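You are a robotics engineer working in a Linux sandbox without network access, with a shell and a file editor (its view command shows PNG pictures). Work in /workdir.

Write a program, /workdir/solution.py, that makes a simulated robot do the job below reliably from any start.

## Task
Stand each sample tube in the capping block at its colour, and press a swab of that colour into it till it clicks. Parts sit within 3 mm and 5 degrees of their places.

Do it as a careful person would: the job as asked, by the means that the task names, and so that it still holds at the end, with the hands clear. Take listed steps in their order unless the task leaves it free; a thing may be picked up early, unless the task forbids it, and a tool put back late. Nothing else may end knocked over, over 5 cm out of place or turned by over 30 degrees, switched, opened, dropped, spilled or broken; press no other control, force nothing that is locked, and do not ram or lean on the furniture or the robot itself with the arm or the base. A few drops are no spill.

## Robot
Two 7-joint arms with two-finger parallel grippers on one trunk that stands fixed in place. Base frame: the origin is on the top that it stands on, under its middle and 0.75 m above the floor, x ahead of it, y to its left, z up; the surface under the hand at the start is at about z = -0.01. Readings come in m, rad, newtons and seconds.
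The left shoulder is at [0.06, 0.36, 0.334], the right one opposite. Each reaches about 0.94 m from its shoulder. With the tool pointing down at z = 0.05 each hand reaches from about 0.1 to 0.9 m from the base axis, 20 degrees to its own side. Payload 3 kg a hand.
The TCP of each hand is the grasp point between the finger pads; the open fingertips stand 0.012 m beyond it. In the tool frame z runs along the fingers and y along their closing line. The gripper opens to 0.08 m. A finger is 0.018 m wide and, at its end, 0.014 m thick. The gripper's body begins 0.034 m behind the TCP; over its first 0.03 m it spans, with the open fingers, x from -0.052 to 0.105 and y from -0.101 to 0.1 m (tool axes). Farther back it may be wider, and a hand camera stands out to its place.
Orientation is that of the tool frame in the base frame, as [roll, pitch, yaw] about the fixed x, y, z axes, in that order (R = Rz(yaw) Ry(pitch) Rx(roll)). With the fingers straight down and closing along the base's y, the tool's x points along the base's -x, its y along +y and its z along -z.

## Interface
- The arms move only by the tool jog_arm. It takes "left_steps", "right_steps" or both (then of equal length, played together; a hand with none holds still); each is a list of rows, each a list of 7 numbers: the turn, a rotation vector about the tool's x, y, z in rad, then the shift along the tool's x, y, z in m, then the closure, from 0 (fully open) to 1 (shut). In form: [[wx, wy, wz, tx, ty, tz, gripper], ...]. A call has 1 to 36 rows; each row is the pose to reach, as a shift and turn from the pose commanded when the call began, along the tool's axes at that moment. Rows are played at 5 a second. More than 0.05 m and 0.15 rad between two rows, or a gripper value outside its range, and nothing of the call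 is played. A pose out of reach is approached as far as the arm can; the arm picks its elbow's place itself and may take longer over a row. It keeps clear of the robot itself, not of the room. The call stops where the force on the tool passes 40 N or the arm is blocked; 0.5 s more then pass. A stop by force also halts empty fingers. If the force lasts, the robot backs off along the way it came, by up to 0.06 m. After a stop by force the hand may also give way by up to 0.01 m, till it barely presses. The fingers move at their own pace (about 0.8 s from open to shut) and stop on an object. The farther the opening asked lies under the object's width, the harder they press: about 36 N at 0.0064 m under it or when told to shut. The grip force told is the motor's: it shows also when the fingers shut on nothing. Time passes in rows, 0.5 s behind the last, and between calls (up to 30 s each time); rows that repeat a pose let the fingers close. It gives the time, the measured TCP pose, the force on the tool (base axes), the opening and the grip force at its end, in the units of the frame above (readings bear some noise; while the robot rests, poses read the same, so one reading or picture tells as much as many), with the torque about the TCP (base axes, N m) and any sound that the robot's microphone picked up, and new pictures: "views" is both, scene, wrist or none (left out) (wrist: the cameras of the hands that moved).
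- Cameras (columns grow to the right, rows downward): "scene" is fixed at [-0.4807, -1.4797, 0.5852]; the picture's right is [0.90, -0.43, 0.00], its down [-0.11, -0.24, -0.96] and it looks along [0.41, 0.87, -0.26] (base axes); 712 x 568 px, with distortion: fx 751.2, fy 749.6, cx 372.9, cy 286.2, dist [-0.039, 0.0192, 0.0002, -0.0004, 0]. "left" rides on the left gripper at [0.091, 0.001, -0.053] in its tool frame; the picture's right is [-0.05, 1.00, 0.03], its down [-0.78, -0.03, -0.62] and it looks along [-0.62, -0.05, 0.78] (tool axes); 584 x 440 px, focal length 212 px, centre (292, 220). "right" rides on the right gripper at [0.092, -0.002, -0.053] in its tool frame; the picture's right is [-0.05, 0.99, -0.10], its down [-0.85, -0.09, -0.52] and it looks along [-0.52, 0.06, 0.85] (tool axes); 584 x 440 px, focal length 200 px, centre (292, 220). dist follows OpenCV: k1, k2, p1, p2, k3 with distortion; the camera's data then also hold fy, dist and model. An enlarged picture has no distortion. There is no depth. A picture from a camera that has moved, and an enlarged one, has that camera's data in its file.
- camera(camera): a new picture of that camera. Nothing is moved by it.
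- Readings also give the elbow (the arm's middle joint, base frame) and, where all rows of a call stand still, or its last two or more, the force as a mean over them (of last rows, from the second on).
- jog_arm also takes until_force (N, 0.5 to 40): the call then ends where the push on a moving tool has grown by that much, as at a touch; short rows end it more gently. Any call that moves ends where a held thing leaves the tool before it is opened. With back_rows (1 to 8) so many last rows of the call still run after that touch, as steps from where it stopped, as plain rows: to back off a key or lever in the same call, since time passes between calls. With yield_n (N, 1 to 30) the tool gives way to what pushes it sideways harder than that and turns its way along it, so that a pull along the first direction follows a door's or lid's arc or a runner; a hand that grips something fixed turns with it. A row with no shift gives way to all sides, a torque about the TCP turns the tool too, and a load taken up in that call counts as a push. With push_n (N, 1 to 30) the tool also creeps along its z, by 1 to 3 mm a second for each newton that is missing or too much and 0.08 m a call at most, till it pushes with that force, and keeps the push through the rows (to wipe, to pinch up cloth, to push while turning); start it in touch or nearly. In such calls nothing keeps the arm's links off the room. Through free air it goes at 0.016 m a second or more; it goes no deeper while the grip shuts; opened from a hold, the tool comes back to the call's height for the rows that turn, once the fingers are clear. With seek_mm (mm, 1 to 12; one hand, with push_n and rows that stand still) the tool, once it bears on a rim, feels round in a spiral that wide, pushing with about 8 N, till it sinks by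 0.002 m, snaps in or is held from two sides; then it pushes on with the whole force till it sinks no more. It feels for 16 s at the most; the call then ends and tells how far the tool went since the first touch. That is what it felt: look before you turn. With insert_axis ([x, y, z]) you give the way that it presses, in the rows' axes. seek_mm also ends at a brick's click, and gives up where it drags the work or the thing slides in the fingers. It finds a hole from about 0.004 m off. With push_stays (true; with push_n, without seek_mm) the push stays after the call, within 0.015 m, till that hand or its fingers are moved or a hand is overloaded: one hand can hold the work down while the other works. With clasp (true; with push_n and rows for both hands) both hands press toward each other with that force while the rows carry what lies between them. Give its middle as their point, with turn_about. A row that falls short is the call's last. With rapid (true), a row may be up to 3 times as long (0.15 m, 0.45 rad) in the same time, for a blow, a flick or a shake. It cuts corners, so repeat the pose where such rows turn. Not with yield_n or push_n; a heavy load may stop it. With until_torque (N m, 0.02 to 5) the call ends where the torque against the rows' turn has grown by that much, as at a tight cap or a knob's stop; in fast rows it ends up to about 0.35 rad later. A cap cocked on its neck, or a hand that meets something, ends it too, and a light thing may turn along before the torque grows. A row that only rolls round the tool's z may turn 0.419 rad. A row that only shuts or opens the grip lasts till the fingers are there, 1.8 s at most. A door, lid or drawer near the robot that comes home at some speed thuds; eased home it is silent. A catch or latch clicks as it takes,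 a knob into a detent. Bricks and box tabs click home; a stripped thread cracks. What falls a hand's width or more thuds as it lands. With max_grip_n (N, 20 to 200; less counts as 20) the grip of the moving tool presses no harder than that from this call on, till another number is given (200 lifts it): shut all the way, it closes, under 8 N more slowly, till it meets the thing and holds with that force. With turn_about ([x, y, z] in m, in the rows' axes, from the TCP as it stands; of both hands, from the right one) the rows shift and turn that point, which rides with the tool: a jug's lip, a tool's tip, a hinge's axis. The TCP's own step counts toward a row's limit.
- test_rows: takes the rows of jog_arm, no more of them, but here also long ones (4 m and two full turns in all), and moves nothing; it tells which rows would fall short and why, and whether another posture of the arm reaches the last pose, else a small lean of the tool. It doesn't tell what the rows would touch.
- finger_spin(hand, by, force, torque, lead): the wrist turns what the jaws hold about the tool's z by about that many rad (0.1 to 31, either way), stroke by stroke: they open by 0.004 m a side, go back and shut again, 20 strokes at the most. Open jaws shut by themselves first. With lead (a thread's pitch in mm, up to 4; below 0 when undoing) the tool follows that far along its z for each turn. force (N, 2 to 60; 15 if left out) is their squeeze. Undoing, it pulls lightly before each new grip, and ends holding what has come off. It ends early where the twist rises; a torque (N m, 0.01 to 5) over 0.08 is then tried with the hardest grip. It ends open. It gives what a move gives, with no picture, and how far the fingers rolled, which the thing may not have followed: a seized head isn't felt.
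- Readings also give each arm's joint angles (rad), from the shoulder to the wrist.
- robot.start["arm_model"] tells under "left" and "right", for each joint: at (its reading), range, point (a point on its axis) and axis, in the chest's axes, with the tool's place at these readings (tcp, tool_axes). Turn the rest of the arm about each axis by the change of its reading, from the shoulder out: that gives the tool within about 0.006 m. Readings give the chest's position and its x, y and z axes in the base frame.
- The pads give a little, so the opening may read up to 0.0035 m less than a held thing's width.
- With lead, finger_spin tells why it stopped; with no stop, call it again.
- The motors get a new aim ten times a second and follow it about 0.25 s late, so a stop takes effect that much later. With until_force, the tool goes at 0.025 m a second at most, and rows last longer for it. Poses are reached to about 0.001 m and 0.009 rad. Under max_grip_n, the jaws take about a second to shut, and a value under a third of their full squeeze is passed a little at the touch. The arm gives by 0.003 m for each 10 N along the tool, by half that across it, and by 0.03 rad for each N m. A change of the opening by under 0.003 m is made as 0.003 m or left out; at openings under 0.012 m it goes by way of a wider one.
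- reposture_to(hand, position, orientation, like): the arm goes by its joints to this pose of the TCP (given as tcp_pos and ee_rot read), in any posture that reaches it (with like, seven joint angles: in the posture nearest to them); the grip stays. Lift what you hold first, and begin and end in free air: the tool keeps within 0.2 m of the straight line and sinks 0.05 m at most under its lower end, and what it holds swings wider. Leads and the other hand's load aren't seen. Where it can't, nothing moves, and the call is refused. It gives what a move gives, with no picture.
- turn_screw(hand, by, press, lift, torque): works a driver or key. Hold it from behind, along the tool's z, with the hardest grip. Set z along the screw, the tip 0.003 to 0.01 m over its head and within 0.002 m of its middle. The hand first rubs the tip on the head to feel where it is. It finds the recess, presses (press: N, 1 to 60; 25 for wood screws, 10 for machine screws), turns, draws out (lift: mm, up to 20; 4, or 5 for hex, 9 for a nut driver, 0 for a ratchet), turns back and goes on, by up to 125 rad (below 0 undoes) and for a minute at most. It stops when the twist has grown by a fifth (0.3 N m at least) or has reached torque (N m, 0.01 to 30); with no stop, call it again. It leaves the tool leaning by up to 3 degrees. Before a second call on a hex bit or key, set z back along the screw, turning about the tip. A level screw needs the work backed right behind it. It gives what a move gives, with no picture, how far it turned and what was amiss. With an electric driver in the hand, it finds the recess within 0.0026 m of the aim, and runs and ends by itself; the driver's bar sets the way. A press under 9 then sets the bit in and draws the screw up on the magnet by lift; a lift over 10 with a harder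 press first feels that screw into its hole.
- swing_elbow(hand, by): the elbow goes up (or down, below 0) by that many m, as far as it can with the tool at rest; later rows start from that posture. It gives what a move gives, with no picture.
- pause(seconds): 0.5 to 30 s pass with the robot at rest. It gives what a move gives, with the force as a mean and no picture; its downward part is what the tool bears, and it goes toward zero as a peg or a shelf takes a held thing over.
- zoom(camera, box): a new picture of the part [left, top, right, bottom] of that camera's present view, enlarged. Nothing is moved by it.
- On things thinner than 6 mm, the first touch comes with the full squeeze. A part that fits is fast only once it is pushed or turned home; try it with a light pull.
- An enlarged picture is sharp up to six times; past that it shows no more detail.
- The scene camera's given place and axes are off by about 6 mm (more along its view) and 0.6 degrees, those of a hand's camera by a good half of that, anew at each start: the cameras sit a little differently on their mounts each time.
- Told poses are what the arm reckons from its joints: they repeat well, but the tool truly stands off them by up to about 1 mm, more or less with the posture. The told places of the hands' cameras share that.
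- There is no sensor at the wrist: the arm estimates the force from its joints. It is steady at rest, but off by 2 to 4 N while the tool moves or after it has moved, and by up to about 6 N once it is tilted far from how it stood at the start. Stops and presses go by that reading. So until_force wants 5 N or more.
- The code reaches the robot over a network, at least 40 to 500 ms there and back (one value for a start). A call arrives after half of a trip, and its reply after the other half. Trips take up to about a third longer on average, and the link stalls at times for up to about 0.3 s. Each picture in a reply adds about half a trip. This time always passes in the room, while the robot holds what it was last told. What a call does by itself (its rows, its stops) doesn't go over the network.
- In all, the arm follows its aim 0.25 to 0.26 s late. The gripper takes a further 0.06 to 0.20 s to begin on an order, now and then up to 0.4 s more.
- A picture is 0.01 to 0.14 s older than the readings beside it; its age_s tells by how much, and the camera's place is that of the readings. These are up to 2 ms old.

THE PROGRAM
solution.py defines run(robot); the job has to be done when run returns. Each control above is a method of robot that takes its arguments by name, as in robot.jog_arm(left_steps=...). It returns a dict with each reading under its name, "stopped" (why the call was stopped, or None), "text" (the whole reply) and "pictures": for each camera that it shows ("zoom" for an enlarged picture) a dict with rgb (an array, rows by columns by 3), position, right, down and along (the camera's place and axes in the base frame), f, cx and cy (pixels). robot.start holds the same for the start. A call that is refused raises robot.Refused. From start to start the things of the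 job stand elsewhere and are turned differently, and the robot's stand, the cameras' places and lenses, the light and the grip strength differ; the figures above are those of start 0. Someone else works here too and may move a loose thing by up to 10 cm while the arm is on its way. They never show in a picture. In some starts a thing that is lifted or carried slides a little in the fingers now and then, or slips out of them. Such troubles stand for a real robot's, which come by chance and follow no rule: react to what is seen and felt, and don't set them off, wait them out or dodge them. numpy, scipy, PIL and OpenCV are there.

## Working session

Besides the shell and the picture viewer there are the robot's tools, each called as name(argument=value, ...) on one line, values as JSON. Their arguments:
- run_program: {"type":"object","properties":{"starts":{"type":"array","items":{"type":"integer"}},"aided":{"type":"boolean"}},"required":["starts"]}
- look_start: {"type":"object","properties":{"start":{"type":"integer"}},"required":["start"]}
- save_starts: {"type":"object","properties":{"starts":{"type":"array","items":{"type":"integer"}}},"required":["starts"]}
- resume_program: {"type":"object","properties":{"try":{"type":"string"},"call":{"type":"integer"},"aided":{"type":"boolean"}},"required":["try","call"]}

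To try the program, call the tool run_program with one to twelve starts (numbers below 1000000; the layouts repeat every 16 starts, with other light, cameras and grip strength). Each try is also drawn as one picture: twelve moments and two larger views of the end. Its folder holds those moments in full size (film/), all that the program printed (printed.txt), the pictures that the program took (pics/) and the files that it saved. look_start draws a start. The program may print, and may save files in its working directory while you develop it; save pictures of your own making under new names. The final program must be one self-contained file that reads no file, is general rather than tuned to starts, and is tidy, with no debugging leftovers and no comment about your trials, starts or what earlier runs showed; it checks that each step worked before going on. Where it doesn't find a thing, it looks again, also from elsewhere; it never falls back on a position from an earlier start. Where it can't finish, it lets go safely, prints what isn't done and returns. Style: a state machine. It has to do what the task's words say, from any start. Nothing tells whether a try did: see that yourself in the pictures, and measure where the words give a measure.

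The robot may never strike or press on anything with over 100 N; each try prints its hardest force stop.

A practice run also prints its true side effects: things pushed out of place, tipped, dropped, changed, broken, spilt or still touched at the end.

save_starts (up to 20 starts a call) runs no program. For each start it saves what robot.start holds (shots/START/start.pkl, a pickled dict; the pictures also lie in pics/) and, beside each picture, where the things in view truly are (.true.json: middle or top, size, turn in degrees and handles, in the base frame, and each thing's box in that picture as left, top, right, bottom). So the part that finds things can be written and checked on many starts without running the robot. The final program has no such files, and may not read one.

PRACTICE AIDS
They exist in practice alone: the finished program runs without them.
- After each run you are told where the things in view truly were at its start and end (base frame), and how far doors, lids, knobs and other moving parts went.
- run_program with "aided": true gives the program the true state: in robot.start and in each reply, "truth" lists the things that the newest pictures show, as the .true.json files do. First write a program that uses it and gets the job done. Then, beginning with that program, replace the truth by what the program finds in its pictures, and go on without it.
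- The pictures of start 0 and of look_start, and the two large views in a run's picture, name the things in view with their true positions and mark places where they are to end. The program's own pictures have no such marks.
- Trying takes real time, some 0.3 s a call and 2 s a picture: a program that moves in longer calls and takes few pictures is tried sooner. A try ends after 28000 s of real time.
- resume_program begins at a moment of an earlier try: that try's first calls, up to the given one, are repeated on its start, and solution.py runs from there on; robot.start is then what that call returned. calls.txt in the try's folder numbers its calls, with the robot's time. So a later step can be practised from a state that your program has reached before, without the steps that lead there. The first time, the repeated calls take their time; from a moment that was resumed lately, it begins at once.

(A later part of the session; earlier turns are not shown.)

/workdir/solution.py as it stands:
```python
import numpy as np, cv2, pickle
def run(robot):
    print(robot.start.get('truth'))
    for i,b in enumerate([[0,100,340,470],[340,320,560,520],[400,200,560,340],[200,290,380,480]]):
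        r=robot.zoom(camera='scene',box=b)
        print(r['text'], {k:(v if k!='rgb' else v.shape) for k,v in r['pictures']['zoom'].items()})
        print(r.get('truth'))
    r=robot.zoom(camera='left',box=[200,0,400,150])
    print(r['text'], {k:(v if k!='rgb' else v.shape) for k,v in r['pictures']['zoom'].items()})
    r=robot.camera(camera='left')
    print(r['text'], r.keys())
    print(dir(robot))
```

run_program(starts=[9], aided=true)

```text
start 9: the program ran to its end; ended at 4 s after 6 calls; force stops 0; side effects: none; picture: runs/003_start9/film.png
truly, at the start (base frame, m): red sample tube middle [0.218, -0.053, 0.048], turned -137.0 degrees; blue sample tube middle [0.204, -0.003, 0.048], turned 49.0 degrees; green sample tube middle [0.119, -0.026, 0.048], turned 109.0 degrees; red sample tube middle [0.175, -0.065, 0.048], turned -67.0 degrees; blue sample tube middle [0.133, -0.076, 0.048], turned 43.0 degrees; green sample tube middle [0.161, -0.015, 0.048], turned 74.0 degrees; red capped swab middle [0.401, 0.134, 0.064], turned 4.0 degrees; blue capped swab middle [0.431, 0.217, 0.064], turned -113.0 degrees; green capped swab middle [0.45, 0.117, 0.064], turned -36.0 degrees; red capped swab middle [0.465, 0.158, 0.064], turned -33.0 degrees; blue capped swab middle [0.416, 0.176, 0.064], turned 20.0 degrees; green capped swab middle [0.48, 0.199, 0.064], turned 157.0 degrees; leaflet middle [0.573, 0.001, 0.125], turned -140.0 degrees; white swab holder middle [0.44, 0.167, 0.043], turned -110.0 degrees
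truly, at the end (base frame, m): red sample tube middle [0.218, -0.053, 0.048], turned -137.0 degrees; blue sample tube middle [0.204, -0.003, 0.048], turned 49.0 degrees; green sample tube middle [0.119, -0.026, 0.048], turned 109.0 degrees; red sample tube middle [0.175, -0.065, 0.048], turned -67.0 degrees; blue sample tube middle [0.133, -0.076, 0.048], turned 43.0 degrees; green sample tube middle [0.161, -0.015, 0.048], turned 74.0 degrees; red capped swab middle [0.401, 0.134, 0.064], turned 4.0 degrees; blue capped swab middle [0.431, 0.217, 0.064], turned -113.0 degrees; green capped swab middle [0.45, 0.117, 0.064], turned -36.0 degrees; red capped swab middle [0.465, 0.158, 0.064], turned -33.0 degrees; blue capped swab middle [0.416, 0.176, 0.064], turned 20.0 degrees; green capped swab middle [0.48, 0.199, 0.064], turned 157.0 degrees; leaflet middle [0.573, 0.001, 0.125], turned -140.0 degrees; white swab holder middle [0.44, 0.167, 0.043], turned -110.0 degrees
oot_top_z': [-0.002, 0.098]}, {'name': 'red sample tube', 'centre': [0.175, -0.065, 0.048], 'size': [0.018, 0.018, 0.1], 'yaw': -67.0, 'tilt': 0, 'foot_top_z': [-0.002, 0.098]}, {'name': 'blue sample tube', 'centre': [0.133, -0.076, 0.048], 'size': [0.018, 0.018, 0.1], 'yaw': 43.0, 'tilt': 0, 'foot_top_z': [-0.002, 0.098]}, {'name': 'green sample tube', 'centre': [0.161, -0.015, 0.048], 'size': [0.018, 0.018, 0.1], 'yaw': 74.0, 'tilt': 0, 'foot_top_z': [-0.002, 0.098]}, {'name': 'red capped swab', 'centre': [0.401, 0.134, 0.064], 'size': [0.018, 0.018, 0.11], 'yaw': 4.0, 'tilt': 0, 'foot_top_z': [0.009, 0.119]}, {'name': 'blue capped swab', 'centre': [0.431, 0.217, 0.064], 'size': [0.018, 0.018, 0.11], 'yaw': -113.0, 'tilt': 0, 'foot_top_z': [0.009, 0.119]}, {'name': 'green capped swab', 'centre':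 [0.45, 0.117, 0.064], 'size': [0.018, 0.018, 0.11], 'yaw': -36.0, 'tilt': 0, 'foot_top_z': [0.009, 0.119]}, {'name': 'red capped swab', 'centre': [0.465, 0.158, 0.064], 'size': [0.018, 0.018, 0.11], 'yaw': -33.0, 'tilt': 0, 'foot_top_z': [0.009, 0.119]}, {'name': 'blue capped swab', 'centre': [0.416, 0.176, 0.064], 'size': [0.018, 0.018, 0.11], 'yaw': 20.0, 'tilt': 0, 'foot_top_z': [0.009, 0.119]}, {'name': 'green capped swab', 'centre': [0.48, 0.199, 0.064], 'size': [0.018, 0.018, 0.11], 'yaw': 157.0, 'tilt': 0, 'foot_top_z': [0.009, 0.119]}, {'name': 'leaflet', 'centre': [0.573, 0.001, 0.125], 'size': [0.42, 0.193, 0.265], 'yaw': -140.0, 'tilt': 0, 'foot_top_z': [-0.008, 0.257]}, {'name': 'white swab holder', 'centre': [0.44, 0.167, 0.043], 'size': [0.14, 0.11, 0.102], 'yaw': -110.0, 'tilt': 0, 'foot_top_z': [-0.008, 0.094]}]
2.92 times; it has an f, cx and cy of its own {'position': array([0.3416, 0.3531, 0.3967]), 'right': array([-0.0142,  0.9998,  0.0156]), 'down': array([0.7794, 0.0013, 0.6265]), 'along': array([ 0.6264,  0.021 , -0.7793]), 'f': 557.9, 'cx': 268.6, 'cy': 642.4, 'age_s': 0.041, 'rgb': (440, 584, 3)}
taken dict_keys(['stopped', 'text', 'taken', 'truth', 'pictures'])
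['Refused', '__class__', '__copy__', '__deepcopy__', '__delattr__', '__dict__', '__dir__', '__doc__', '__eq__', '__firstlineno__', '__format__', '__ge__', '__getattr__', '__getattribute__', '__getstate__', '__gt__', '__hash__', '__init__', '__init_subclass__', '__le__', '__lt__', '__module__', '__ne__', '__new__', '__reduce__', '__reduce_ex__', '__repr__', '__setattr__', '__sizeof__', '__static_attributes__', '__str__', '__subclasshook__', '__weakref__', '_answer', '_n', 'start']
```

```bash
cd /workdir; ls -R runs/003_start9; cat runs/003_start9/calls.txt; grep -v "^\[{" runs/003_start9/printed.txt | cut -c1-400
```

```text
runs/003_start9:
calls.txt
film
film.png
pics
printed.txt
solution.py

runs/003_start9/film:
00_0s.png
01_0s.png
02_0s.png
03_0s.png
04_0s.png
05_0s.png
06_4s.png
07_4s.png
08_4s.png
09_4s.png
10_4s.png
11_4s.png

runs/003_start9/pics:
000_left.json
000_left.png
000_right.json
000_right.png
000_scene.json
000_scene.png
001_zoom.json
001_zoom.png
002_zoom.json
002_zoom.png
003_zoom.json
003_zoom.png
004_zoom.json
004_zoom.png
005_zoom.json
005_zoom.png
006_left.json
006_left.png
1 0.2 s zoom
2 0.9 s zoom
3 1.5 s zoom
4 2.1 s zoom
5 2.8 s zoom
6 3.4 s camera
1.52 times; it has an f, cx and cy of its own {'position': array([0.4306, 0.8138, 0.6276]), 'right': array([-0.9923,  0.1237,  0.    ]), 'down': array([ 0.068 ,  0.5459, -0.8351]), 'along': array([-0.1033, -0.8287, -0.5501]), 'f': 1145.1, 'cx': 576.9, 'cy': 264.7, 'age_s': 0.05, 'rgb': (571, 712, 3)}
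2.82 times; it has an f, cx and cy of its own {'position': array([0.4306, 0.8138, 0.6276]), 'right': array([-0.9923,  0.1237,  0.    ]), 'down': array([ 0.068 ,  0.5459, -0.8351]), 'along': array([-0.1033, -0.8287, -0.5501]), 'f': 2121.6, 'cx': 76.9, 'cy': -135.9, 'age_s': 0.031, 'rgb': (571, 712, 3)}
4.06 times; it has an f, cx and cy of its own {'position': array([0.4306, 0.8138, 0.6276]), 'right': array([-0.9923,  0.1237,  0.    ]), 'down': array([ 0.068 ,  0.5459, -0.8351]), 'along': array([-0.1033, -0.8287, -0.5501]), 'f': 3052.5, 'cx': -165.8, 'cy': 293.0, 'age_s': 0.049, 'rgb': (571, 712, 3)}
2.99 times; it has an f, cx and cy of its own {'position': array([0.4306, 0.8138, 0.6276]), 'right': array([-0.9923,  0.1237,  0.    ]), 'down': array([ 0.068 ,  0.5459, -0.8351]), 'along': array([-0.1033, -0.8287, -0.5501]), 'f': 2242.7, 'cx': 542.3, 'cy': -54.1, 'age_s': 0.053, 'rgb': (571, 712, 3)}
2.92 times; it has an f, cx and cy of its own {'position': array([0.3416, 0.3531, 0.3967]), 'right': array([-0.0142,  0.9998,  0.0156]), 'down': array([0.7794, 0.0013, 0.6265]), 'along': array([ 0.6264,  0.021 , -0.7793]), 'f': 557.9, 'cx': 268.6, 'cy': 642.4, 'age_s': 0.041, 'rgb': (440, 584, 3)}
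taken dict_keys(['stopped', 'text', 'taken', 'truth', 'pictures'])
['Refused', '__class__', '__copy__', '__deepcopy__', '__delattr__', '__dict__', '__dir__', '__doc__', '__eq__', '__firstlineno__', '__format__', '__ge__', '__getattr__', '__getattribute__', '__getstate__', '__gt__', '__hash__', '__init__', '__init_subclass__', '__le__', '__lt__', '__module__', '__ne__', '__new__', '__reduce__', '__reduce_ex__', '__repr__', '__setattr__', '__sizeof__', '__static_at
```

View /workdir/runs/003_start9/pics/001_zoom.png

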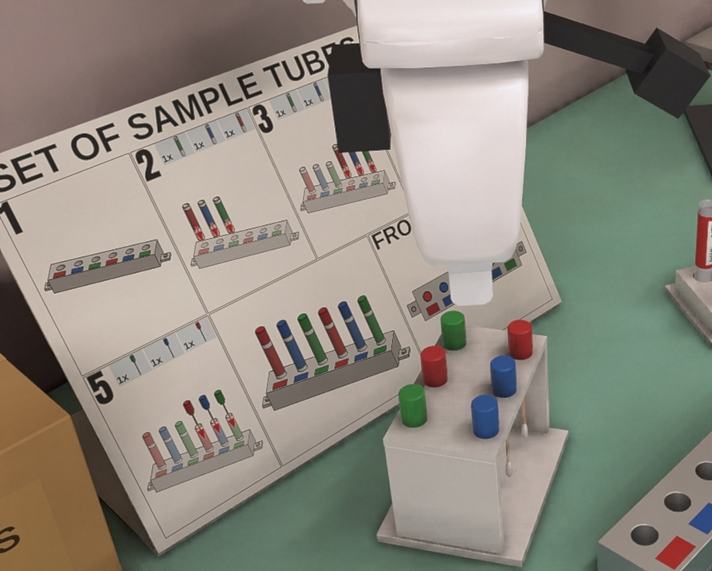

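View /workdir/runs/003_start9/pics/002_zoom.png

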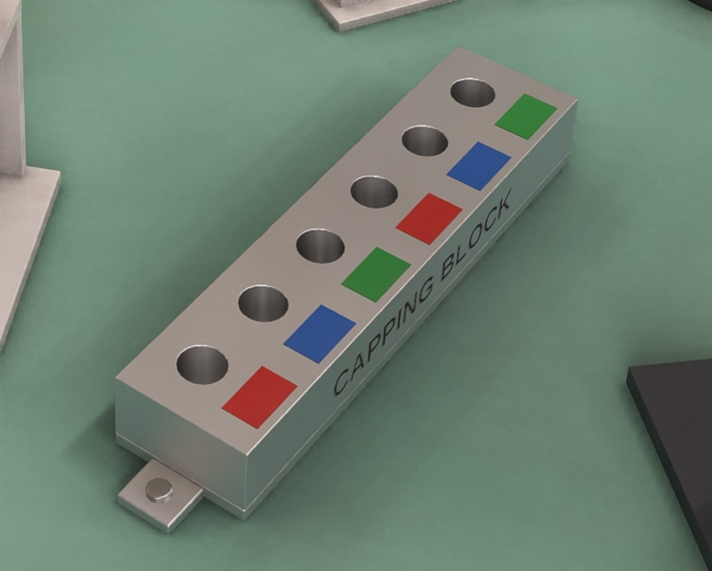

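View /workdir/runs/003_start9/pics/003_zoom.png

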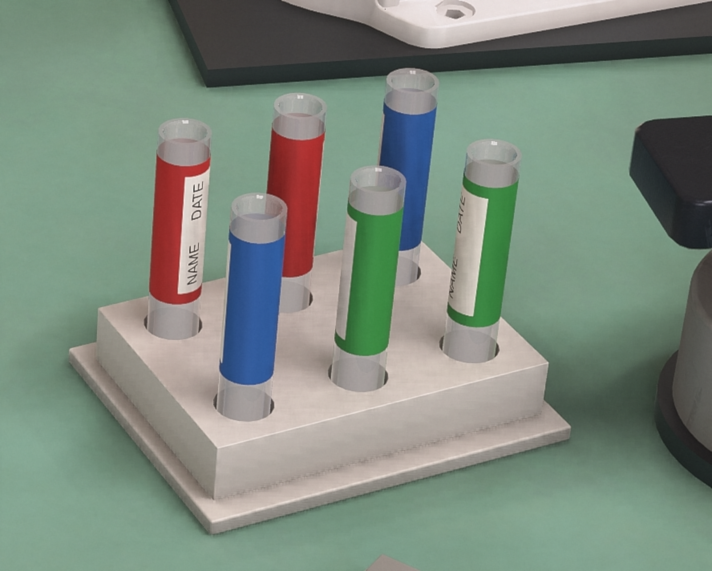

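View /workdir/runs/003_start9/film.png

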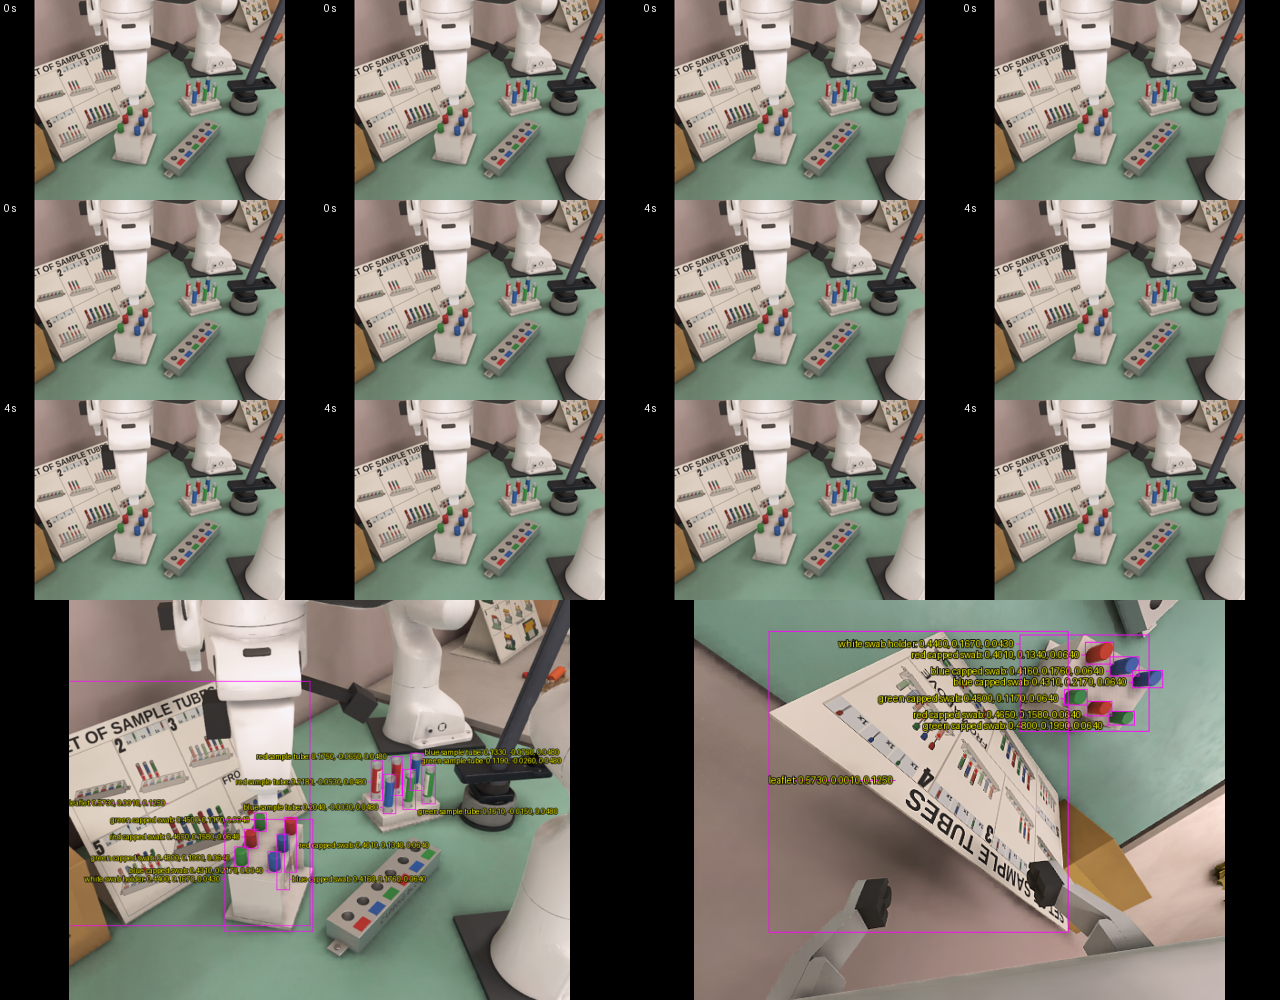

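save_starts(starts=[16,17,18,19,20,21,22,23,24,25,26,27,28,29,30,31,32,48,1000,1001])

```text
shots/16: start.pkl, pics/000_scene.true.json, pics/000_right.true.json, pics/000_left.true.json
shots/17: start.pkl, pics/000_scene.true.json, pics/000_right.true.json, pics/000_left.true.json
shots/18: start.pkl, pics/000_scene.true.json, pics/000_right.true.json, pics/000_left.true.json
shots/19: start.pkl, pics/000_scene.true.json, pics/000_right.true.json, pics/000_left.true.json
shots/20: start.pkl, pics/000_scene.true.json, pics/000_right.true.json, pics/000_left.true.json
shots/21: start.pkl, pics/000_scene.true.json, pics/000_right.true.json, pics/000_left.true.json
shots/22: start.pkl, pics/000_scene.true.json, pics/000_right.true.json, pics/000_left.true.json
shots/23: start.pkl, pics/000_scene.true.json, pics/000_right.true.json, pics/000_left.true.json
shots/24: start.pkl, pics/000_scene.true.json, pics/000_right.true.json, pics/000_left.true.json
shots/25: start.pkl, pics/000_scene.true.json, pics/000_right.true.json, pics/000_left.true.json
shots/26: start.pkl, pics/000_scene.true.json, pics/000_right.true.json, pics/000_left.true.json
shots/27: start.pkl, pics/000_scene.true.json, pics/000_right.true.json, pics/000_left.true.json
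shots/28: start.pkl, pics/000_scene.true.json, pics/000_right.true.json, pics/000_left.true.json
shots/29: start.pkl, pics/000_scene.true.json, pics/000_right.true.json, pics/000_left.true.json
shots/30: start.pkl, pics/000_scene.true.json, pics/000_right.true.json, pics/000_left.true.json
shots/31: start.pkl, pics/000_scene.true.json, pics/000_right.true.json, pics/000_left.true.json
shots/32: start.pkl, pics/000_scene.true.json, pics/000_right.true.json, pics/000_left.true.json
shots/48: start.pkl, pics/000_scene.true.json, pics/000_right.true.json, pics/000_left.true.json
shots/1000: start.pkl, pics/000_scene.true.json, pics/000_right.true.json, pics/000_left.true.json
shots/1001: start.pkl, pics/000_scene.true.json, pics/000_right.true.json, pics/000_left.true.json
```

```bash
cd /workdir; python3 - <<'E'
import json,numpy as np,pickle
for i in [0,16,32,48,1,17,8,24,1000,9,25,1001]:
    th={}
    for cam in ['scene','left','right']:
        for t in json.load(open(f'/workdir/shots/{i}/pics/000_{cam}.true.json'))['things']:
            th[(t['name'],tuple(t['centre']))]=t
    out=[]
    for key in ['sample tube','capped swab']:
        P=np.array([c for n,c in th if n.endswith(key)])
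        m=P.mean(0); u,s,vt=np.linalg.svd(P[:,:2]-m[:2]); a=np.degrees(np.arctan2(vt[0,1],vt[0,0]))%180
        out.append((np.round(m,3).tolist(),round(a),len(P)))
    s=pickle.load(open(f'shots/{i}/start.pkl','rb'))
    print(i,out,s['left_tcp_pos'],s['pictures']['scene']['position'])
from scipy.spatial.transform import Rotation as Ro
import glob
for h in ['left','right']:
  A=[]
  for f in glob.glob('shots/*/start.pkl'):
    s=pickle.load(open(f,'rb')); R=Ro.from_euler('xyz',s[h+'_ee_rot']).as_matrix(); p=s['pictures'][h]
    A.append(np.r_[R.T@(p['position']-s[h+'_tcp_pos']),R.T@p['along'],R.T@p['right'],p['f']])
  A=np.array(A); np.set_printoptions(precision=3,suppress=True,linewidth=150); print(A.min(0),A.max(0),sep='\n')
c=json.load(open('runs/003_start9/pics/002_zoom.json'))
def bp(u,v,z):
    d=np.array(c['along'])+np.array(c['right'])*(u-c['cx'])/c['f']+np.array(c['down'])*(v-c['cy'])/c['f']
    p=np.array(c['position']); return p+d*(z-p[2])/d[2]
print('bottom',bp(245,519,-0.008))
for z in [0.02,0.025,0.03]: print(z,bp(248,455,z))
z=0.025
H=[bp(u,v,z) for u,v in [(202,364),(263,303),(320,245),(374,191),(425,140),(472,92)]]
print(np.array(H),np.linalg.norm(np.diff(H,axis=0),axis=1))
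C=[bp(u,v,z) for u,v in [(248,455),(116,379),(459,46),(578,100)]]
print(np.array(C),np.linalg.norm(np.diff(C,axis=0),axis=1))
C=[bp(u,v,z) for u,v in [(255,428),(222,409),(265,366),(297,385)]]
print(np.array(C),np.linalg.norm(np.diff(C,axis=0),axis=1),np.linalg.norm(np.mean(C,0)-H[0]))
E
```

```text
0 [([0.309, -0.316, 0.046], 92, 6), ([0.148, 0.183, 0.062], 118, 6)] [0.55, 0.1048, 0.2592] [-0.4807 -1.4797  0.5852]
16 [([0.309, -0.316, 0.046], 92, 6), ([0.148, 0.183, 0.062], 118, 6)] [0.6665, 0.13, 0.3078] [ 0.0036 -0.0556  1.091 ]
32 [([0.309, -0.316, 0.046], 92, 6), ([0.148, 0.183, 0.062], 118, 6)] [0.5417, 0.022, 0.3254] [-6.0000e-04 -2.6800e-02  1.0398e+00]
48 [([0.309, -0.316, 0.046], 92, 6), ([0.148, 0.183, 0.062], 118, 6)] [0.6154, 0.0233, 0.2742] [-0.0657  0.0942  1.0251]
1 [([0.113, -0.149, 0.051], 57, 6), ([0.255, 0.359, 0.067], 93, 6)] [0.3473, 0.4494, 0.3496] [-0.1717 -0.107   1.4039]
17 [([0.113, -0.149, 0.051], 57, 6), ([0.255, 0.359, 0.067], 93, 6)] [0.3209, 0.4621, 0.3107] [0.0166 0.0938 1.1038]
8 [([0.24, 0.36, 0.055], 103, 6), ([0.09, -0.175, 0.071], 117, 6)] [0.4572, 0.5253, 0.3268] [-0.0496 -0.0995  1.1108]
24 [([0.24, 0.36, 0.055], 103, 6), ([0.09, -0.175, 0.071], 117, 6)] [0.4431, 0.4781, 0.3702] [0.0182 0.0975 1.1472]
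1000 [([0.24, 0.36, 0.055], 103, 6), ([0.09, -0.175, 0.071], 117, 6)] [0.4778, 0.4723, 0.2728] [ 0.0234 -0.1723  1.0982]
9 [([0.168, -0.04, 0.048], 15, 6), ([0.441, 0.167, 0.064], 70, 6)] [0.4332, 0.3546, 0.3487] [0.4306 0.8138 0.6276]
25 [([0.168, -0.04, 0.048], 15, 6), ([0.441, 0.167, 0.064], 70, 6)] [0.4378, 0.3485, 0.3309] [0.019  0.2679 0.9614]
1001 [([0.168, -0.04, 0.048], 15, 6), ([0.441, 0.167, 0.064], 70, 6)] [0.4352, 0.3395, 0.3522] [0.0863 0.2733 0.9951]
[  0.083  -0.005  -0.053  -0.629  -0.065   0.777  -0.107   0.993  -0.1   177.5  ]
[  0.095   0.006  -0.047  -0.489   0.071   0.871   0.107   1.      0.107 225.5  ]
[  0.084  -0.006  -0.052  -0.627  -0.064   0.779  -0.071   0.993  -0.112 178.2  ]
[  0.095   0.005  -0.046  -0.491   0.071   0.871   0.104   1.      0.1   224.9  ]
bottom [ 0.304  0.302 -0.008]
0.02 [0.303 0.296 0.02 ]
0.025 [0.304 0.301 0.025]
0.03 [0.305 0.305 0.03 ]
[[0.313 0.255 0.025]
 [0.284 0.226 0.025]
 [0.254 0.197 0.025]
 [0.225 0.168 0.025]
 [0.195 0.139 0.025]
 [0.166 0.11  0.025]] [0.041 0.041 0.041 0.041 0.041]
[[0.304 0.301 0.025]
 [0.346 0.258 0.025]
 [0.163 0.078 0.025]
 [0.121 0.121 0.025]] [0.06  0.258 0.061]
[[0.299 0.288 0.025]
 [0.309 0.278 0.025]
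 [0.289 0.259 0.025]
 [0.279 0.27  0.025]] [0.015 0.028 0.015] 0.026505711219701827
```

```bash
cd /workdir; mkdir -p dev; cat > dev/common.py <<'E'
import json,numpy as np,pickle,cv2
np.set_printoptions(precision=4,suppress=True,linewidth=170)
def shot(i): return pickle.load(open(f'/workdir/shots/{i}/start.pkl','rb'))
def truth(i):
    th={}
    for k in (i%16,i%16+16):
      for cam in ['scene','left','right']:
        for t in json.load(open(f'/workdir/shots/{k}/pics/000_{cam}.true.json'))['things']:
            if k!=i%16 and (t['name'].endswith('sample tube') or 'capped' in t['name']): continue
            th[(t['name'],tuple(t['centre']))]=t
    return list(th.values())
E
cat > dev/blocks.py <<'E'
from common import *
import itertools
def bp(c,uv,z):
    K=np.array([[c['f'],0,c['cx']],[0,c.get('fy',c['f']),c['cy']],[0,0,1]])
    n=cv2.undistortPoints(np.array(uv,float).reshape(-1,1,2),K,np.array(c.get('dist',np.zeros(5)))).reshape(-1,2)
    d=c['along']+n[:,:1]*c['right']+n[:,1:]*c['down']; p=c['position']
    return p+d*((z-p[2])/d[:,2])[:,None]
out={}
for i in range(32):
    s=shot(i); c=s['pictures']['scene']; T=truth(i)
    tz=[t for t in T if t['name']=='leaflet'][0]['foot_top_z'][0]
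    im=c['rgb'].astype(float); r,g,b=im[...,0],im[...,1],im[...,2]
    pts={}
    for n,m in dict(r=(r>1.7*g)&(r>1.6*b)&(b>0.6*g),b=(b>1.8*r)&(b>1.3*g)).items():
        k,l,st,ce=cv2.connectedComponentsWithStats(m.astype(np.uint8))
        ce=ce[1:][(st[1:,4]>15)&(st[1:,4]<900)]
        pts[n]=bp(c,ce,tz+0.033)[:,:2] if len(ce) else np.zeros((0,2))
    best=(9,None)
    for a,e in itertools.permutations(pts['r'],2):
        d=(e-a)/3
        if not len(pts['b']): continue
        err=abs(np.linalg.norm(d)-0.0415)*3+sum(np.linalg.norm(pts['b']-(a+k*d),axis=1).min() for k in (1,4))
        if err<best[0]: best=(err,a,d)
    if best[0]<0.01:
        _,a,d=best; u=d/np.linalg.norm(d); nrm=np.array([-u[1],u[0]])
        ctr=a+2.5*d+0.0265*nrm
        print(i,c['model'],ctr,round(np.degrees(np.arctan2(u[1],u[0]))),np.linalg.norm(d).round(4),ctr-2.5*d,ctr+2.5*d)
        out[i%16]=[*ctr,np.arctan2(u[1],u[0]),tz]
print(sorted(out)); json.dump(out,open('blocks.json','w'))
for i in (0,16,32,48):
    print([(t['name'][:12],t['centre'][:2]) for t in json.load(open(f'/workdir/shots/{i}/pics/000_scene.true.json'))['things'] if t['name'][0] in 'rlt'])
E
cd dev; python3 blocks.py
```

```text
1 radial [0.2196 0.1356] -90 0.0403 [0.2193 0.2362] [0.2199 0.0349]
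3 radial [ 0.1583 -0.021 ] -89 0.0402 [0.1562 0.0795] [ 0.1604 -0.1215]
4 radial [0.1781 0.0479] -97 0.0403 [0.1905 0.1479] [ 0.1656 -0.0522]
5 radial [0.302  0.2102] -133 0.0405 [0.371  0.2845] [0.233 0.136]
6 radial [ 0.2018 -0.0469] -88 0.0402 [0.1982 0.0536] [ 0.2055 -0.1474]
7 radial [ 0.227  -0.0165] -94 0.0402 [0.2345 0.0837] [ 0.2194 -0.1168]
8 radial [0.2227 0.1079] -95 0.0407 [0.2313 0.2093] [0.2141 0.0066]
9 radial [0.2399 0.182 ] -136 0.0412 [0.3134 0.2542] [0.1664 0.1098]
11 radial [ 0.2723 -0.1968] -86 0.0404 [ 0.2646 -0.096 ] [ 0.28   -0.2975]
12 radial [0.2411 0.0667] -92 0.0403 [0.244  0.1673] [ 0.2382 -0.0339]
13 radial [0.2508 0.2292] -94 0.0403 [0.2574 0.3298] [0.2441 0.1286]
14 radial [0.2208 0.0739] -94 0.0401 [0.2285 0.1738] [ 0.2131 -0.026 ]
15 radial [ 0.231  -0.0843] -92 0.0405 [0.2343 0.0168] [ 0.2278 -0.1854]
16 radial [ 0.2321 -0.093 ] -89 0.0397 [0.2312 0.0063] [ 0.233  -0.1924]
17 radial [0.2211 0.1469] -90 0.0405 [0.221  0.2482] [0.2212 0.0456]
19 radial [ 0.1719 -0.0175] -89 0.0402 [0.1703 0.0831] [ 0.1736 -0.118 ]
20 radial [0.1681 0.0602] -98 0.0402 [0.1815 0.1598] [ 0.1546 -0.0394]
21 radial [0.2946 0.2254] -133 0.0404 [0.3639 0.2989] [0.2253 0.1518]
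22 radial [ 0.1944 -0.0395] -88 0.0403 [0.1914 0.0613] [ 0.1974 -0.1402]
23 radial [0.2123 0.0026] -94 0.0404 [0.2195 0.1033] [ 0.2051 -0.0982]
24 radial [0.2265 0.0845] -95 0.0404 [0.2347 0.1851] [ 0.2184 -0.016 ]
25 radial [0.2618 0.2054] -135 0.0404 [0.3334 0.2767] [0.1901 0.1341]
26 radial [0.2974 0.2184] -133 0.0405 [0.3666 0.2923] [0.2281 0.1446]
27 radial [ 0.2682 -0.2069] -85 0.0406 [ 0.2602 -0.1058] [ 0.2763 -0.308 ]
28 radial [0.2188 0.0693] -92 0.0403 [0.2215 0.1699] [ 0.2161 -0.0314]
29 radial [0.2511 0.2206] -93 0.04 [0.2572 0.3204] [0.2451 0.1207]
30 radial [0.2175 0.0697] -94 0.04 [0.2237 0.1695] [ 0.2112 -0.0301]
31 radial [ 0.2283 -0.0827] -92 0.0404 [0.2319 0.0181] [ 0.2248 -0.1835]
[0, 1, 3, 4, 5, 6, 7, 8, 9, 10, 11, 12, 13, 14, 15]
[('red sample t', [0.335, -0.315]), ('red sample t', [0.281, -0.273]), ('red capped s', [0.125, 0.171]), ('red capped s', [0.171, 0.195]), ('leaflet', [0.622, -0.048]), ('taped carton', [0.616, 0.389])]
[('red sample t', [0.335, -0.315]), ('red sample t', [0.281, -0.273]), ('red capped s', [0.125, 0.171]), ('red capped s', [0.171, 0.195]), ('leaflet', [0.622, -0.048]), ('taped carton', [0.616, 0.389])]
[('red sample t', [0.335, -0.315]), ('red sample t', [0.281, -0.273]), ('red capped s', [0.125, 0.171]), ('red capped s', [0.171, 0.195]), ('leaflet', [0.622, -0.048])]
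[('red sample t', [0.335, -0.315]), ('red sample t', [0.281, -0.273]), ('red capped s', [0.125, 0.171]), ('red capped s', [0.171, 0.195]), ('leaflet', [0.622, -0.048]), ('taped carton', [0.616, 0.389])]
```

```bash
cd /workdir; cat > dev/base0.py <<'E'
import numpy as np, cv2, pickle
from scipy.spatial.transform import Rotation as Ro
np.set_printoptions(precision=4,suppress=True,linewidth=170)
def down(phi,pitch=0.0):
    return Ro.from_euler('z',phi).as_matrix()@Ro.from_euler('y',-pitch).as_matrix()@np.diag([-1.,1,-1])
class Rig:
    def __init__(s,robot):
        s.robot=robot; s.r=dict(robot.start); s.grip={'left':0.,'right':0.}; s.log=[]
    def upd(s,r):
        s.r.update(r); return r
    def pose(s,h): return np.array(s.r[h+'_tcp_pos']),Ro.from_euler('xyz',s.r[h+'_ee_rot']).as_matrix()
    def row(s,h,p,R):
        p0,R0=s.pose(h); return np.r_[Ro.from_matrix(R0.T@R).as_rotvec(),R0.T@(np.array(p)-p0)]
    def move(s,h,p,R=None,step=0.03,grip=None,**kw):
        if R is None: R=s.pose(h)[1]
        if grip is not None: s.grip[h]=grip
        d=s.row(h,p,R); n=int(max(1,np.ceil(np.linalg.norm(d[:3])/0.13),np.ceil(np.linalg.norm(d[3:])/step)))
        n=min(n,36)
        r=s.upd(s.robot.jog_arm(**{h+'_steps':[[*map(float,d*k/n),s.grip[h]] for k in range(1,n+1)]},**kw))
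        print('move',h,np.array(p),'err',s.row(h,p,R),'q',r[h+'_joint angles'],'F',r[h+'_force'],'w',r[h+'_grip_width'],r['stopped'],[ (k,v) for k,v in r.items() if k not in s.robot.start])
        return r
    def pic(s,cam,box=None,tag=''):
        r=s.robot.zoom(camera=cam,box=[int(b) for b in box]) if box is not None else s.robot.camera(camera=cam)
        p=list(r['pictures'].values())[0]; s.log.append(dict(tag=tag,cam=cam,pic=p,left=s.pose('left'),right=s.pose('right'),truth=r.get('truth'))); return p
    def zoomat(s,cam,P,half,tag=''):
        c=s.robot.start['pictures'][cam]; R0=Ro.from_euler('xyz',s.robot.start[cam+'_ee_rot']).as_matrix(); p,R=s.pose(cam)
        q=R0@R.T@(np.array(P)-p)+s.robot.start[cam+'_tcp_pos']-c['position']
        z=q@c['along']; u=c['cx']+c['f']*(q@c['right'])/z; v=c['cy']+c['f']*(q@c['down'])/z; w=half*c['f']/z
        return s.pic(cam,[max(0,u-w*1.33),max(0,v-w),min(584,u+w*1.33),min(440,v+w)],tag)
    def save(s): pickle.dump(s.log,open('log.pkl','wb'))
E
cat dev/base0.py > solution.py; cat >> solution.py <<'E'
def run(robot):
    g=Rig(robot); D=np.radians
    g.move('left',[0.6,0.22,0.36]); g.move('left',[0.38,0.15,0.30],down(0))
    g.move('right',[0.38,-0.25,0.36],down(D(90)))
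    g.move('right',[0.38,-0.2,0.36],down(D(90),D(25)))
    g.pic('right')
    g.zoomat('right',[0.38,0.15,0.38],0.12,'side')
    g.move('left',[0.38,0.15,0.30],down(D(-90)))
    g.zoomat('right',[0.38,0.15,0.36],0.1,'front')
    g.move('left',[0.38,0.15,0.30],down(D(-90)),grip=0.62)
    g.zoomat('right',[0.38,0.15,0.34],0.06,'front30')
    g.pic('left')
    g.move('right',[0.38,-0.25,0.36],down(D(90)))
    for p,ph in [([0.23,0.36,0.1],0),([0.3,0.36,0.1],0),([0.1,0,0.1],-90),([0.06,0,0.1],-90),([0.3,-0.45,0.2],-90)]:
        d=g.row('left',p,down(D(ph))); r=robot.test_rows(left_steps=[[*map(float,d),0.6]]); print(p,ph,{k:v for k,v in r.items() if k!='truth' and k!='text'})
    g.move('left',[0.25,0.1,0.30],down(D(-120)))
    g.pic('left')
    g.zoomat('left',[0.0,0.0,0.08],0.12,'mast')
    g.save()
E
```

```text
(no output)
```

run_program(starts=[7], aided=true)

```text
start 7: the program ran to its end; ended at 26 s after 20 calls; force stops 0; side effects: none; picture: runs/005_start7/film.png
truly, at the start (base frame, m): red sample tube middle [0.309, 0.31, 0.05], turned 134.0 degrees; blue sample tube middle [0.257, 0.307, 0.05], turned 128.0 degrees; green sample tube middle [0.312, 0.266, 0.05], turned -82.0 degrees; red sample tube middle [0.262, 0.219, 0.05], turned 117.0 degrees; blue sample tube middle [0.314, 0.222, 0.05], turned 140.0 degrees; green sample tube middle [0.26, 0.263, 0.05], turned 110.0 degrees; red capped swab middle [0.251, -0.244, 0.066], turned -134.0 degrees; blue capped swab middle [0.236, -0.33, 0.066], turned -27.0 degrees; green capped swab middle [0.287, -0.34, 0.066], turned -128.0 degrees; red capped swab middle [0.243, -0.287, 0.066], turned 17.0 degrees; blue capped swab middle [0.294, -0.296, 0.066], turned 124.0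 degrees; green capped swab middle [0.302, -0.253, 0.066], turned -176.0 degrees; leaflet middle [0.553, 0.022, 0.127], turned -97.0 degrees; taped carton of sample tubes middle [0.634, 0.443, 0.074], turned -97.0 degrees; white tube holder middle [0.286, 0.265, 0.008], turned -87.0 degrees; white swab holder middle [0.269, -0.292, 0.045], turned -100.0 degrees
truly, at the end (base frame, m): red sample tube middle [0.309, 0.31, 0.05], turned 134.0 degrees; blue sample tube middle [0.257, 0.307, 0.05], turned 128.0 degrees; green sample tube middle [0.312, 0.266, 0.05], turned -82.0 degrees; red sample tube middle [0.262, 0.219, 0.05], turned 117.0 degrees; blue sample tube middle [0.314, 0.222, 0.05], turned 140.0 degrees; green sample tube middle [0.26, 0.263, 0.05], turned 110.0 degrees; red capped swab middle [0.251, -0.244, 0.066], turned -134.0 degrees; blue capped swab middle [0.236, -0.33, 0.066], turned -27.0 degrees; green capped swab middle [0.287, -0.34, 0.066], turned -128.0 degrees; red capped swab middle [0.243, -0.287, 0.066], turned 17.0 degrees; blue capped swab middle [0.294, -0.296, 0.066], turned 124.0 degrees; green capped swab middle [0.302, -0.253, 0.066], turned -176.0 degrees; white tube holder middle [0.286, 0.265, 0.008], turned -87.0 degrees; white swab holder middle [0.269, -0.292, 0.045], turned -100.0 degrees; leaflet middle [0.553, 0.022, 0.127], turned -97.0 degrees
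 joints allow a turn about the tool's z of", [4.014, -3.316])]
move right [ 0.38 -0.2   0.36] err [-0.0057 -0.0073 -0.0002  0.0002  0.0007  0.0009] q [0.492, -0.723, -0.185, 2.71, 0.332, 1.014, -1.384] F [0.3, -0.6, 1.0] w 0.08 None [("right joints allow a turn about the tool's z of", [4.014, -3.316])]
move left [0.38 0.15 0.3 ] err [-0.0004 -0.002  -0.0048  0.0001  0.0004 -0.0002] q [0.595, -0.469, -0.014, 2.634, -0.009, 0.979, -0.988] F [1.7, 0.8, 0.4] w 0.08 None [("left joints allow a turn about the tool's z of", [3.491, -3.84])]
move left [0.38 0.15 0.3 ] err [ 0.0006 -0.002   0.0072  0.0001  0.0003 -0.0003] q [0.593, -0.469, -0.012, 2.635, -0.007, 0.979, -0.976] F [1.5, 1.0, 0.6] w 0.0301 None [("left joints allow a turn about the tool's z of", [3.491, -3.84])]
move right [ 0.38 -0.25  0.36] err [ 0.0016  0.002  -0.0032  0.0002 -0.0002 -0.0002] q [0.353, -0.689, -0.019, 2.634, -0.01, 1.197, -1.227] F [1.5, 1.0, -0.6] w 0.08 None [("right joints allow a turn about the tool's z of", [4.014, -3.316])]
[0.23, 0.36, 0.1] 0 {'stopped': None, 'left hand would fall short': "row 1 (row 1: the arm would meet the robot's body; short by 0.141 m and 0.681 rad; no clear posture reaches the last pose from here; it does with the tool turned by [-0.192, 0.192, 0.0] rad about the base axes)", 'pictures': {}}
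[0.3, 0.36, 0.1] 0 {'stopped': None, 'left hand would fall short': "row 1 (row 1: the arm would meet the robot's body; short by 0.066 m and 0.332 rad; another posture of the arm reaches the last pose)", 'pictures': {}}
[0.1, 0, 0.1] -90 {'stopped': None, 'left hand would fall short': "row 1 (row 1: the arm would meet the robot's body; short by 0.013 m and 0.0 rad; no clear posture reaches the last pose from here; it does with the tool turned by [0.0, 0.262, 0.0] rad about the base axes)", 'pictures': {}}
[0.06, 0, 0.1] -90 {'stopped': None, 'left hand would fall short': "row 1 (row 1: the arm would meet the robot's body; short by 0.055 m and 0.0 rad; no clear posture reaches the last pose from here)", 'pictures': {}}
[0.3, -0.45, 0.2] -90 {'stopped': None, 'left hand would fall short': 'row 1 (row 1: the arm would meet the other arm; short by 0.298 m and 0.0 rad; no clear posture reaches the last pose from here)', 'pictures': {}}
move left [0.25 0.1  0.3 ] err [ 0.0016  0.     -0.0072 -0.0007  0.0014  0.0007] q [0.855, -0.705, 0.084, 2.798, 0.061, 1.047, -1.213] F [1.2, 0.3, -0.6] w 0.0301 None [("left joints allow a turn about the tool's z of", [3.491, -4.189])]
```

```bash
cd /workdir; cat > dev/mont.py <<'E'
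import sys,cv2,numpy as np
out,cols,*fs=sys.argv[1:]; cols=int(cols)
ims=[cv2.imread(f) for f in fs]; h,w=ims[0].shape[:2]
s=min(1,1750/(w*cols)); w,h=int(w*s),int(h*s)
ims=[cv2.resize(i,(w,h),interpolation=cv2.INTER_AREA) for i in ims]
for i,f in zip(ims,fs): cv2.putText(i,f.split('/')[-1][:-4],(3,14),0,0.5,(0,255,255),1)
while len(ims)%cols: ims.append(ims[0]*0)
cv2.imwrite('/workdir/pics/'+out+'.png',np.vstack([np.hstack(ims[k:k+cols]) for k in range(0,len(ims),cols)]))
E
ls runs/005_start7/pics/*.png; python3 dev/mont.py m1 3 $(ls runs/005_start7/pics/*.png | grep -v 000_)
```

```text
runs/005_start7/pics/000_left.png
runs/005_start7/pics/000_right.png
runs/005_start7/pics/000_scene.png
runs/005_start7/pics/006_right.png
runs/005_start7/pics/007_zoom.png
runs/005_start7/pics/010_zoom.png
runs/005_start7/pics/012_zoom.png
runs/005_start7/pics/013_left.png
runs/005_start7/pics/022_left.png
runs/005_start7/pics/023_zoom.png
```

View /workdir/pics/m1.png

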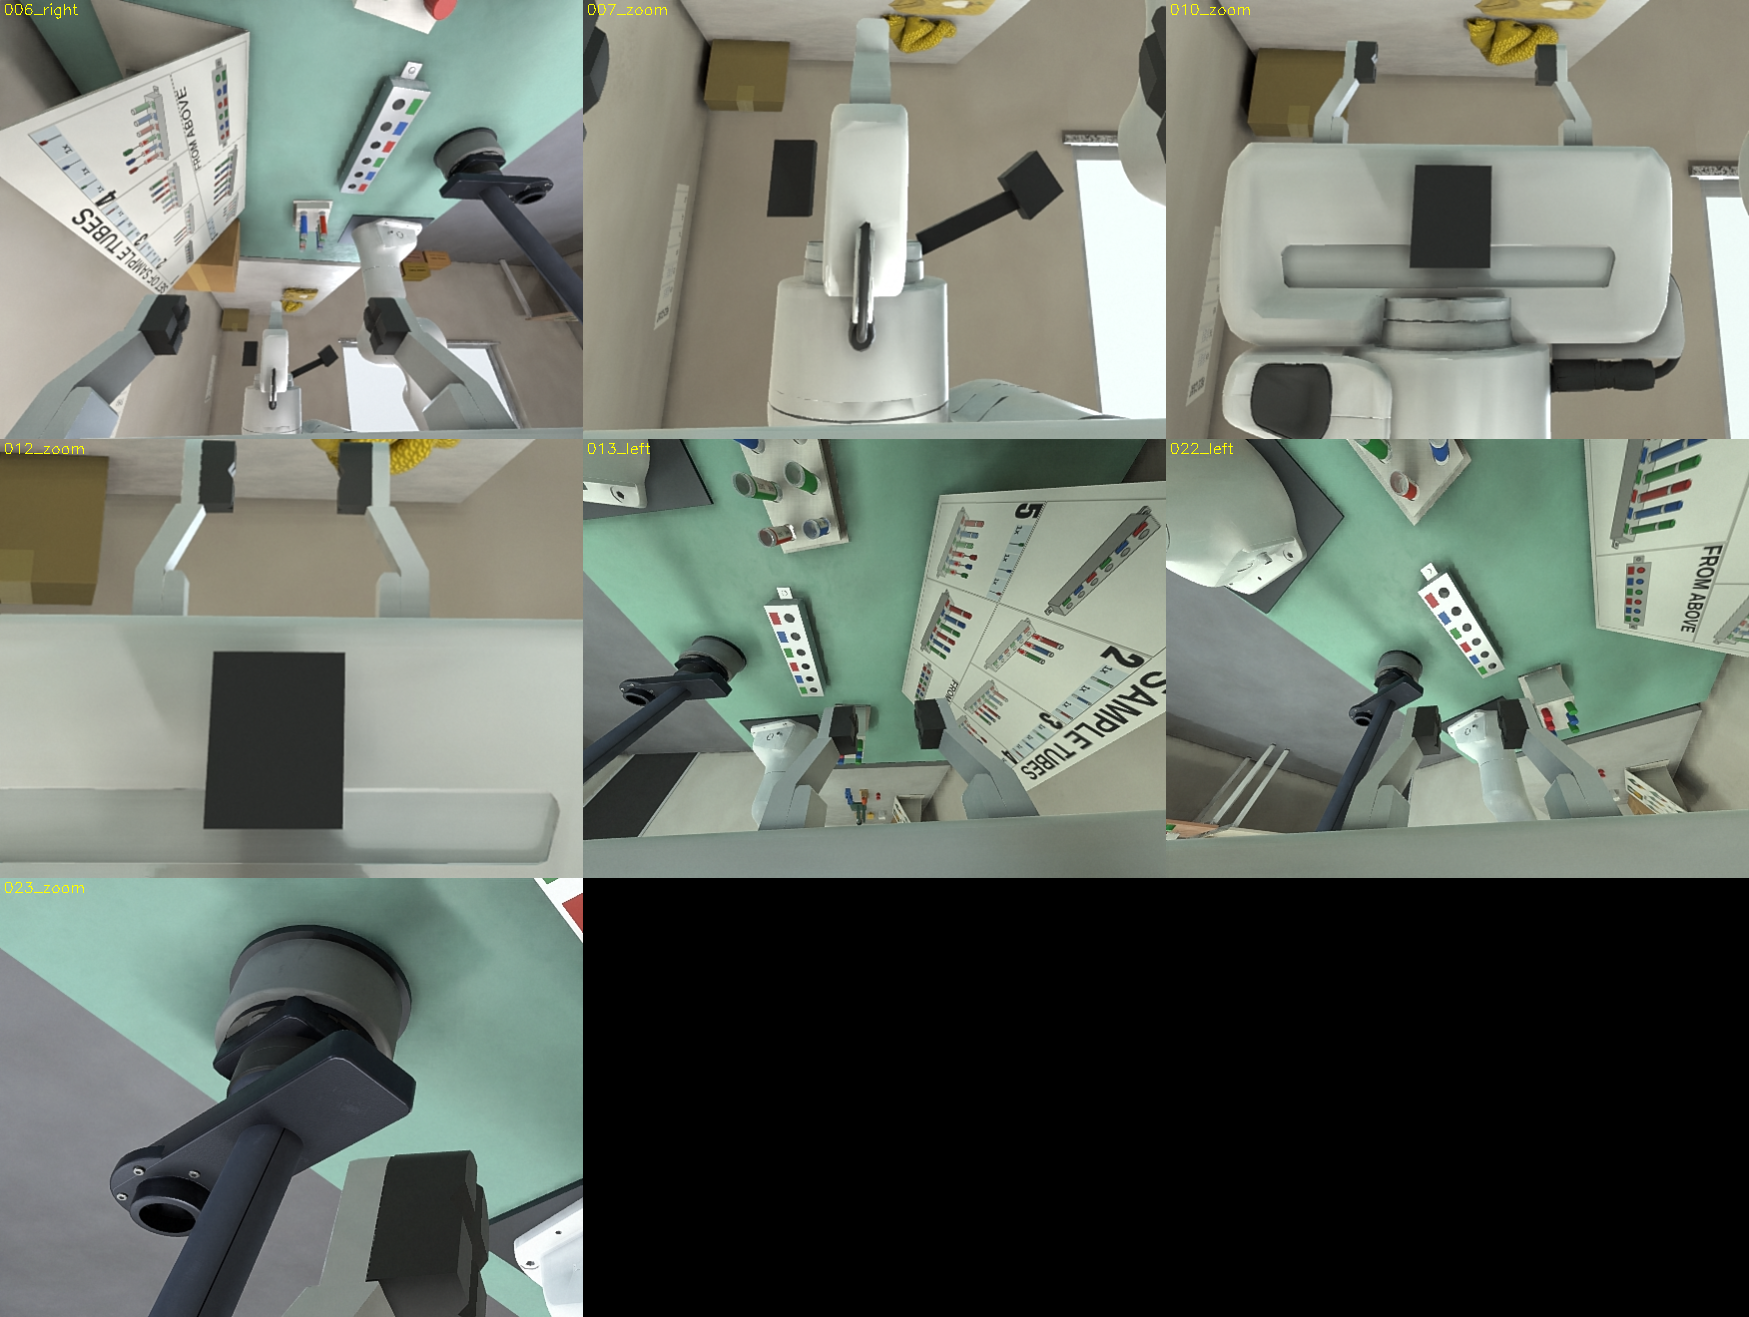

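```bash
cd /workdir; cat dev/base0.py > solution.py; cat >> solution.py <<'E'
import re,time
def run(robot):
    g=Rig(robot); D=np.radians
    g.move('right',[0.55,-0.28,0.45]); g.move('right',[0.41,-0.33,0.68])
    g.move('left',[0.6,0.22,0.36]); g.move('left',[0.36,0.06,0.30],down(D(-45)))
    B=np.array([0.06,0.36,0])
    def test(ps):
        rows=[[*map(float,g.row('left',p,R)),0.6] for p,R in ps]
        t=time.time(); r=robot.test_rows(left_steps=rows); s=r.get('left hand would fall short'); 
        if s is None: print(r['text'])
        return str(s)
    def short(s):
        m=re.search(r'row (\d+): ([^;]*); short by ([\d.]+) m',s)
        return (int(m[1]),m[2][-22:],float(m[3])) if m else (0,s,0)
    u=np.array([np.cos(D(-45)),np.sin(D(-45)),0])
    for z in (0.1,0.24):
      for psi,pitch in [(0,0),(-90,0),(-170,0),(60,0),(0,-15),(0,-25),(-170,15)]:
        R=down(D(-45+psi),D(pitch)); Z=np.array([0,0,z])
        k,why,d=short(test([(B+0.42*u+Z,R),(B+0.12*u+Z,R)])); print('inner',z,psi,pitch,k,why,round(0.12+d,3))
      for psi,pitch in [(0,0),(0,15),(0,25)]:
        R=down(D(-45+psi),D(pitch)); Z=np.array([0,0,z])
        for rr in np.arange(0.76,0.95,0.02):
            k,why,d=short(test([(B+0.42*u+Z,R),(B+rr*u+Z,R)]))
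            if k: print('outer',z,psi,pitch,k,why,round(rr,3),d); break
    for phi in (0,-45,-90,-135,-180,-220):
      o=[]
      for y in (0.1,0.05,0,-0.05,-0.1,-0.15,-0.2):
        R=down(D(phi)); k,why,d=short(test([([0.3,y,0.1],R),([0.0,y,0.1],R)])); o.append((y,k,why[-6:],d))
      print('mast',phi,o)
    for phi in (0,-45,-90,-135,-180,-220):
      o=[]
      for x in (0.1,0.15,0.2):
        R=down(D(phi)); k,why,d=short(test([([0.3,-0.15,0.1],R),([x,-0.15,0.1],R),([x,-0.4,0.1],R)])); o.append((x,k,why[-6:],round(-0.4+d,3)))
      print('base',phi,o)
E
```

```text
(no output)
```

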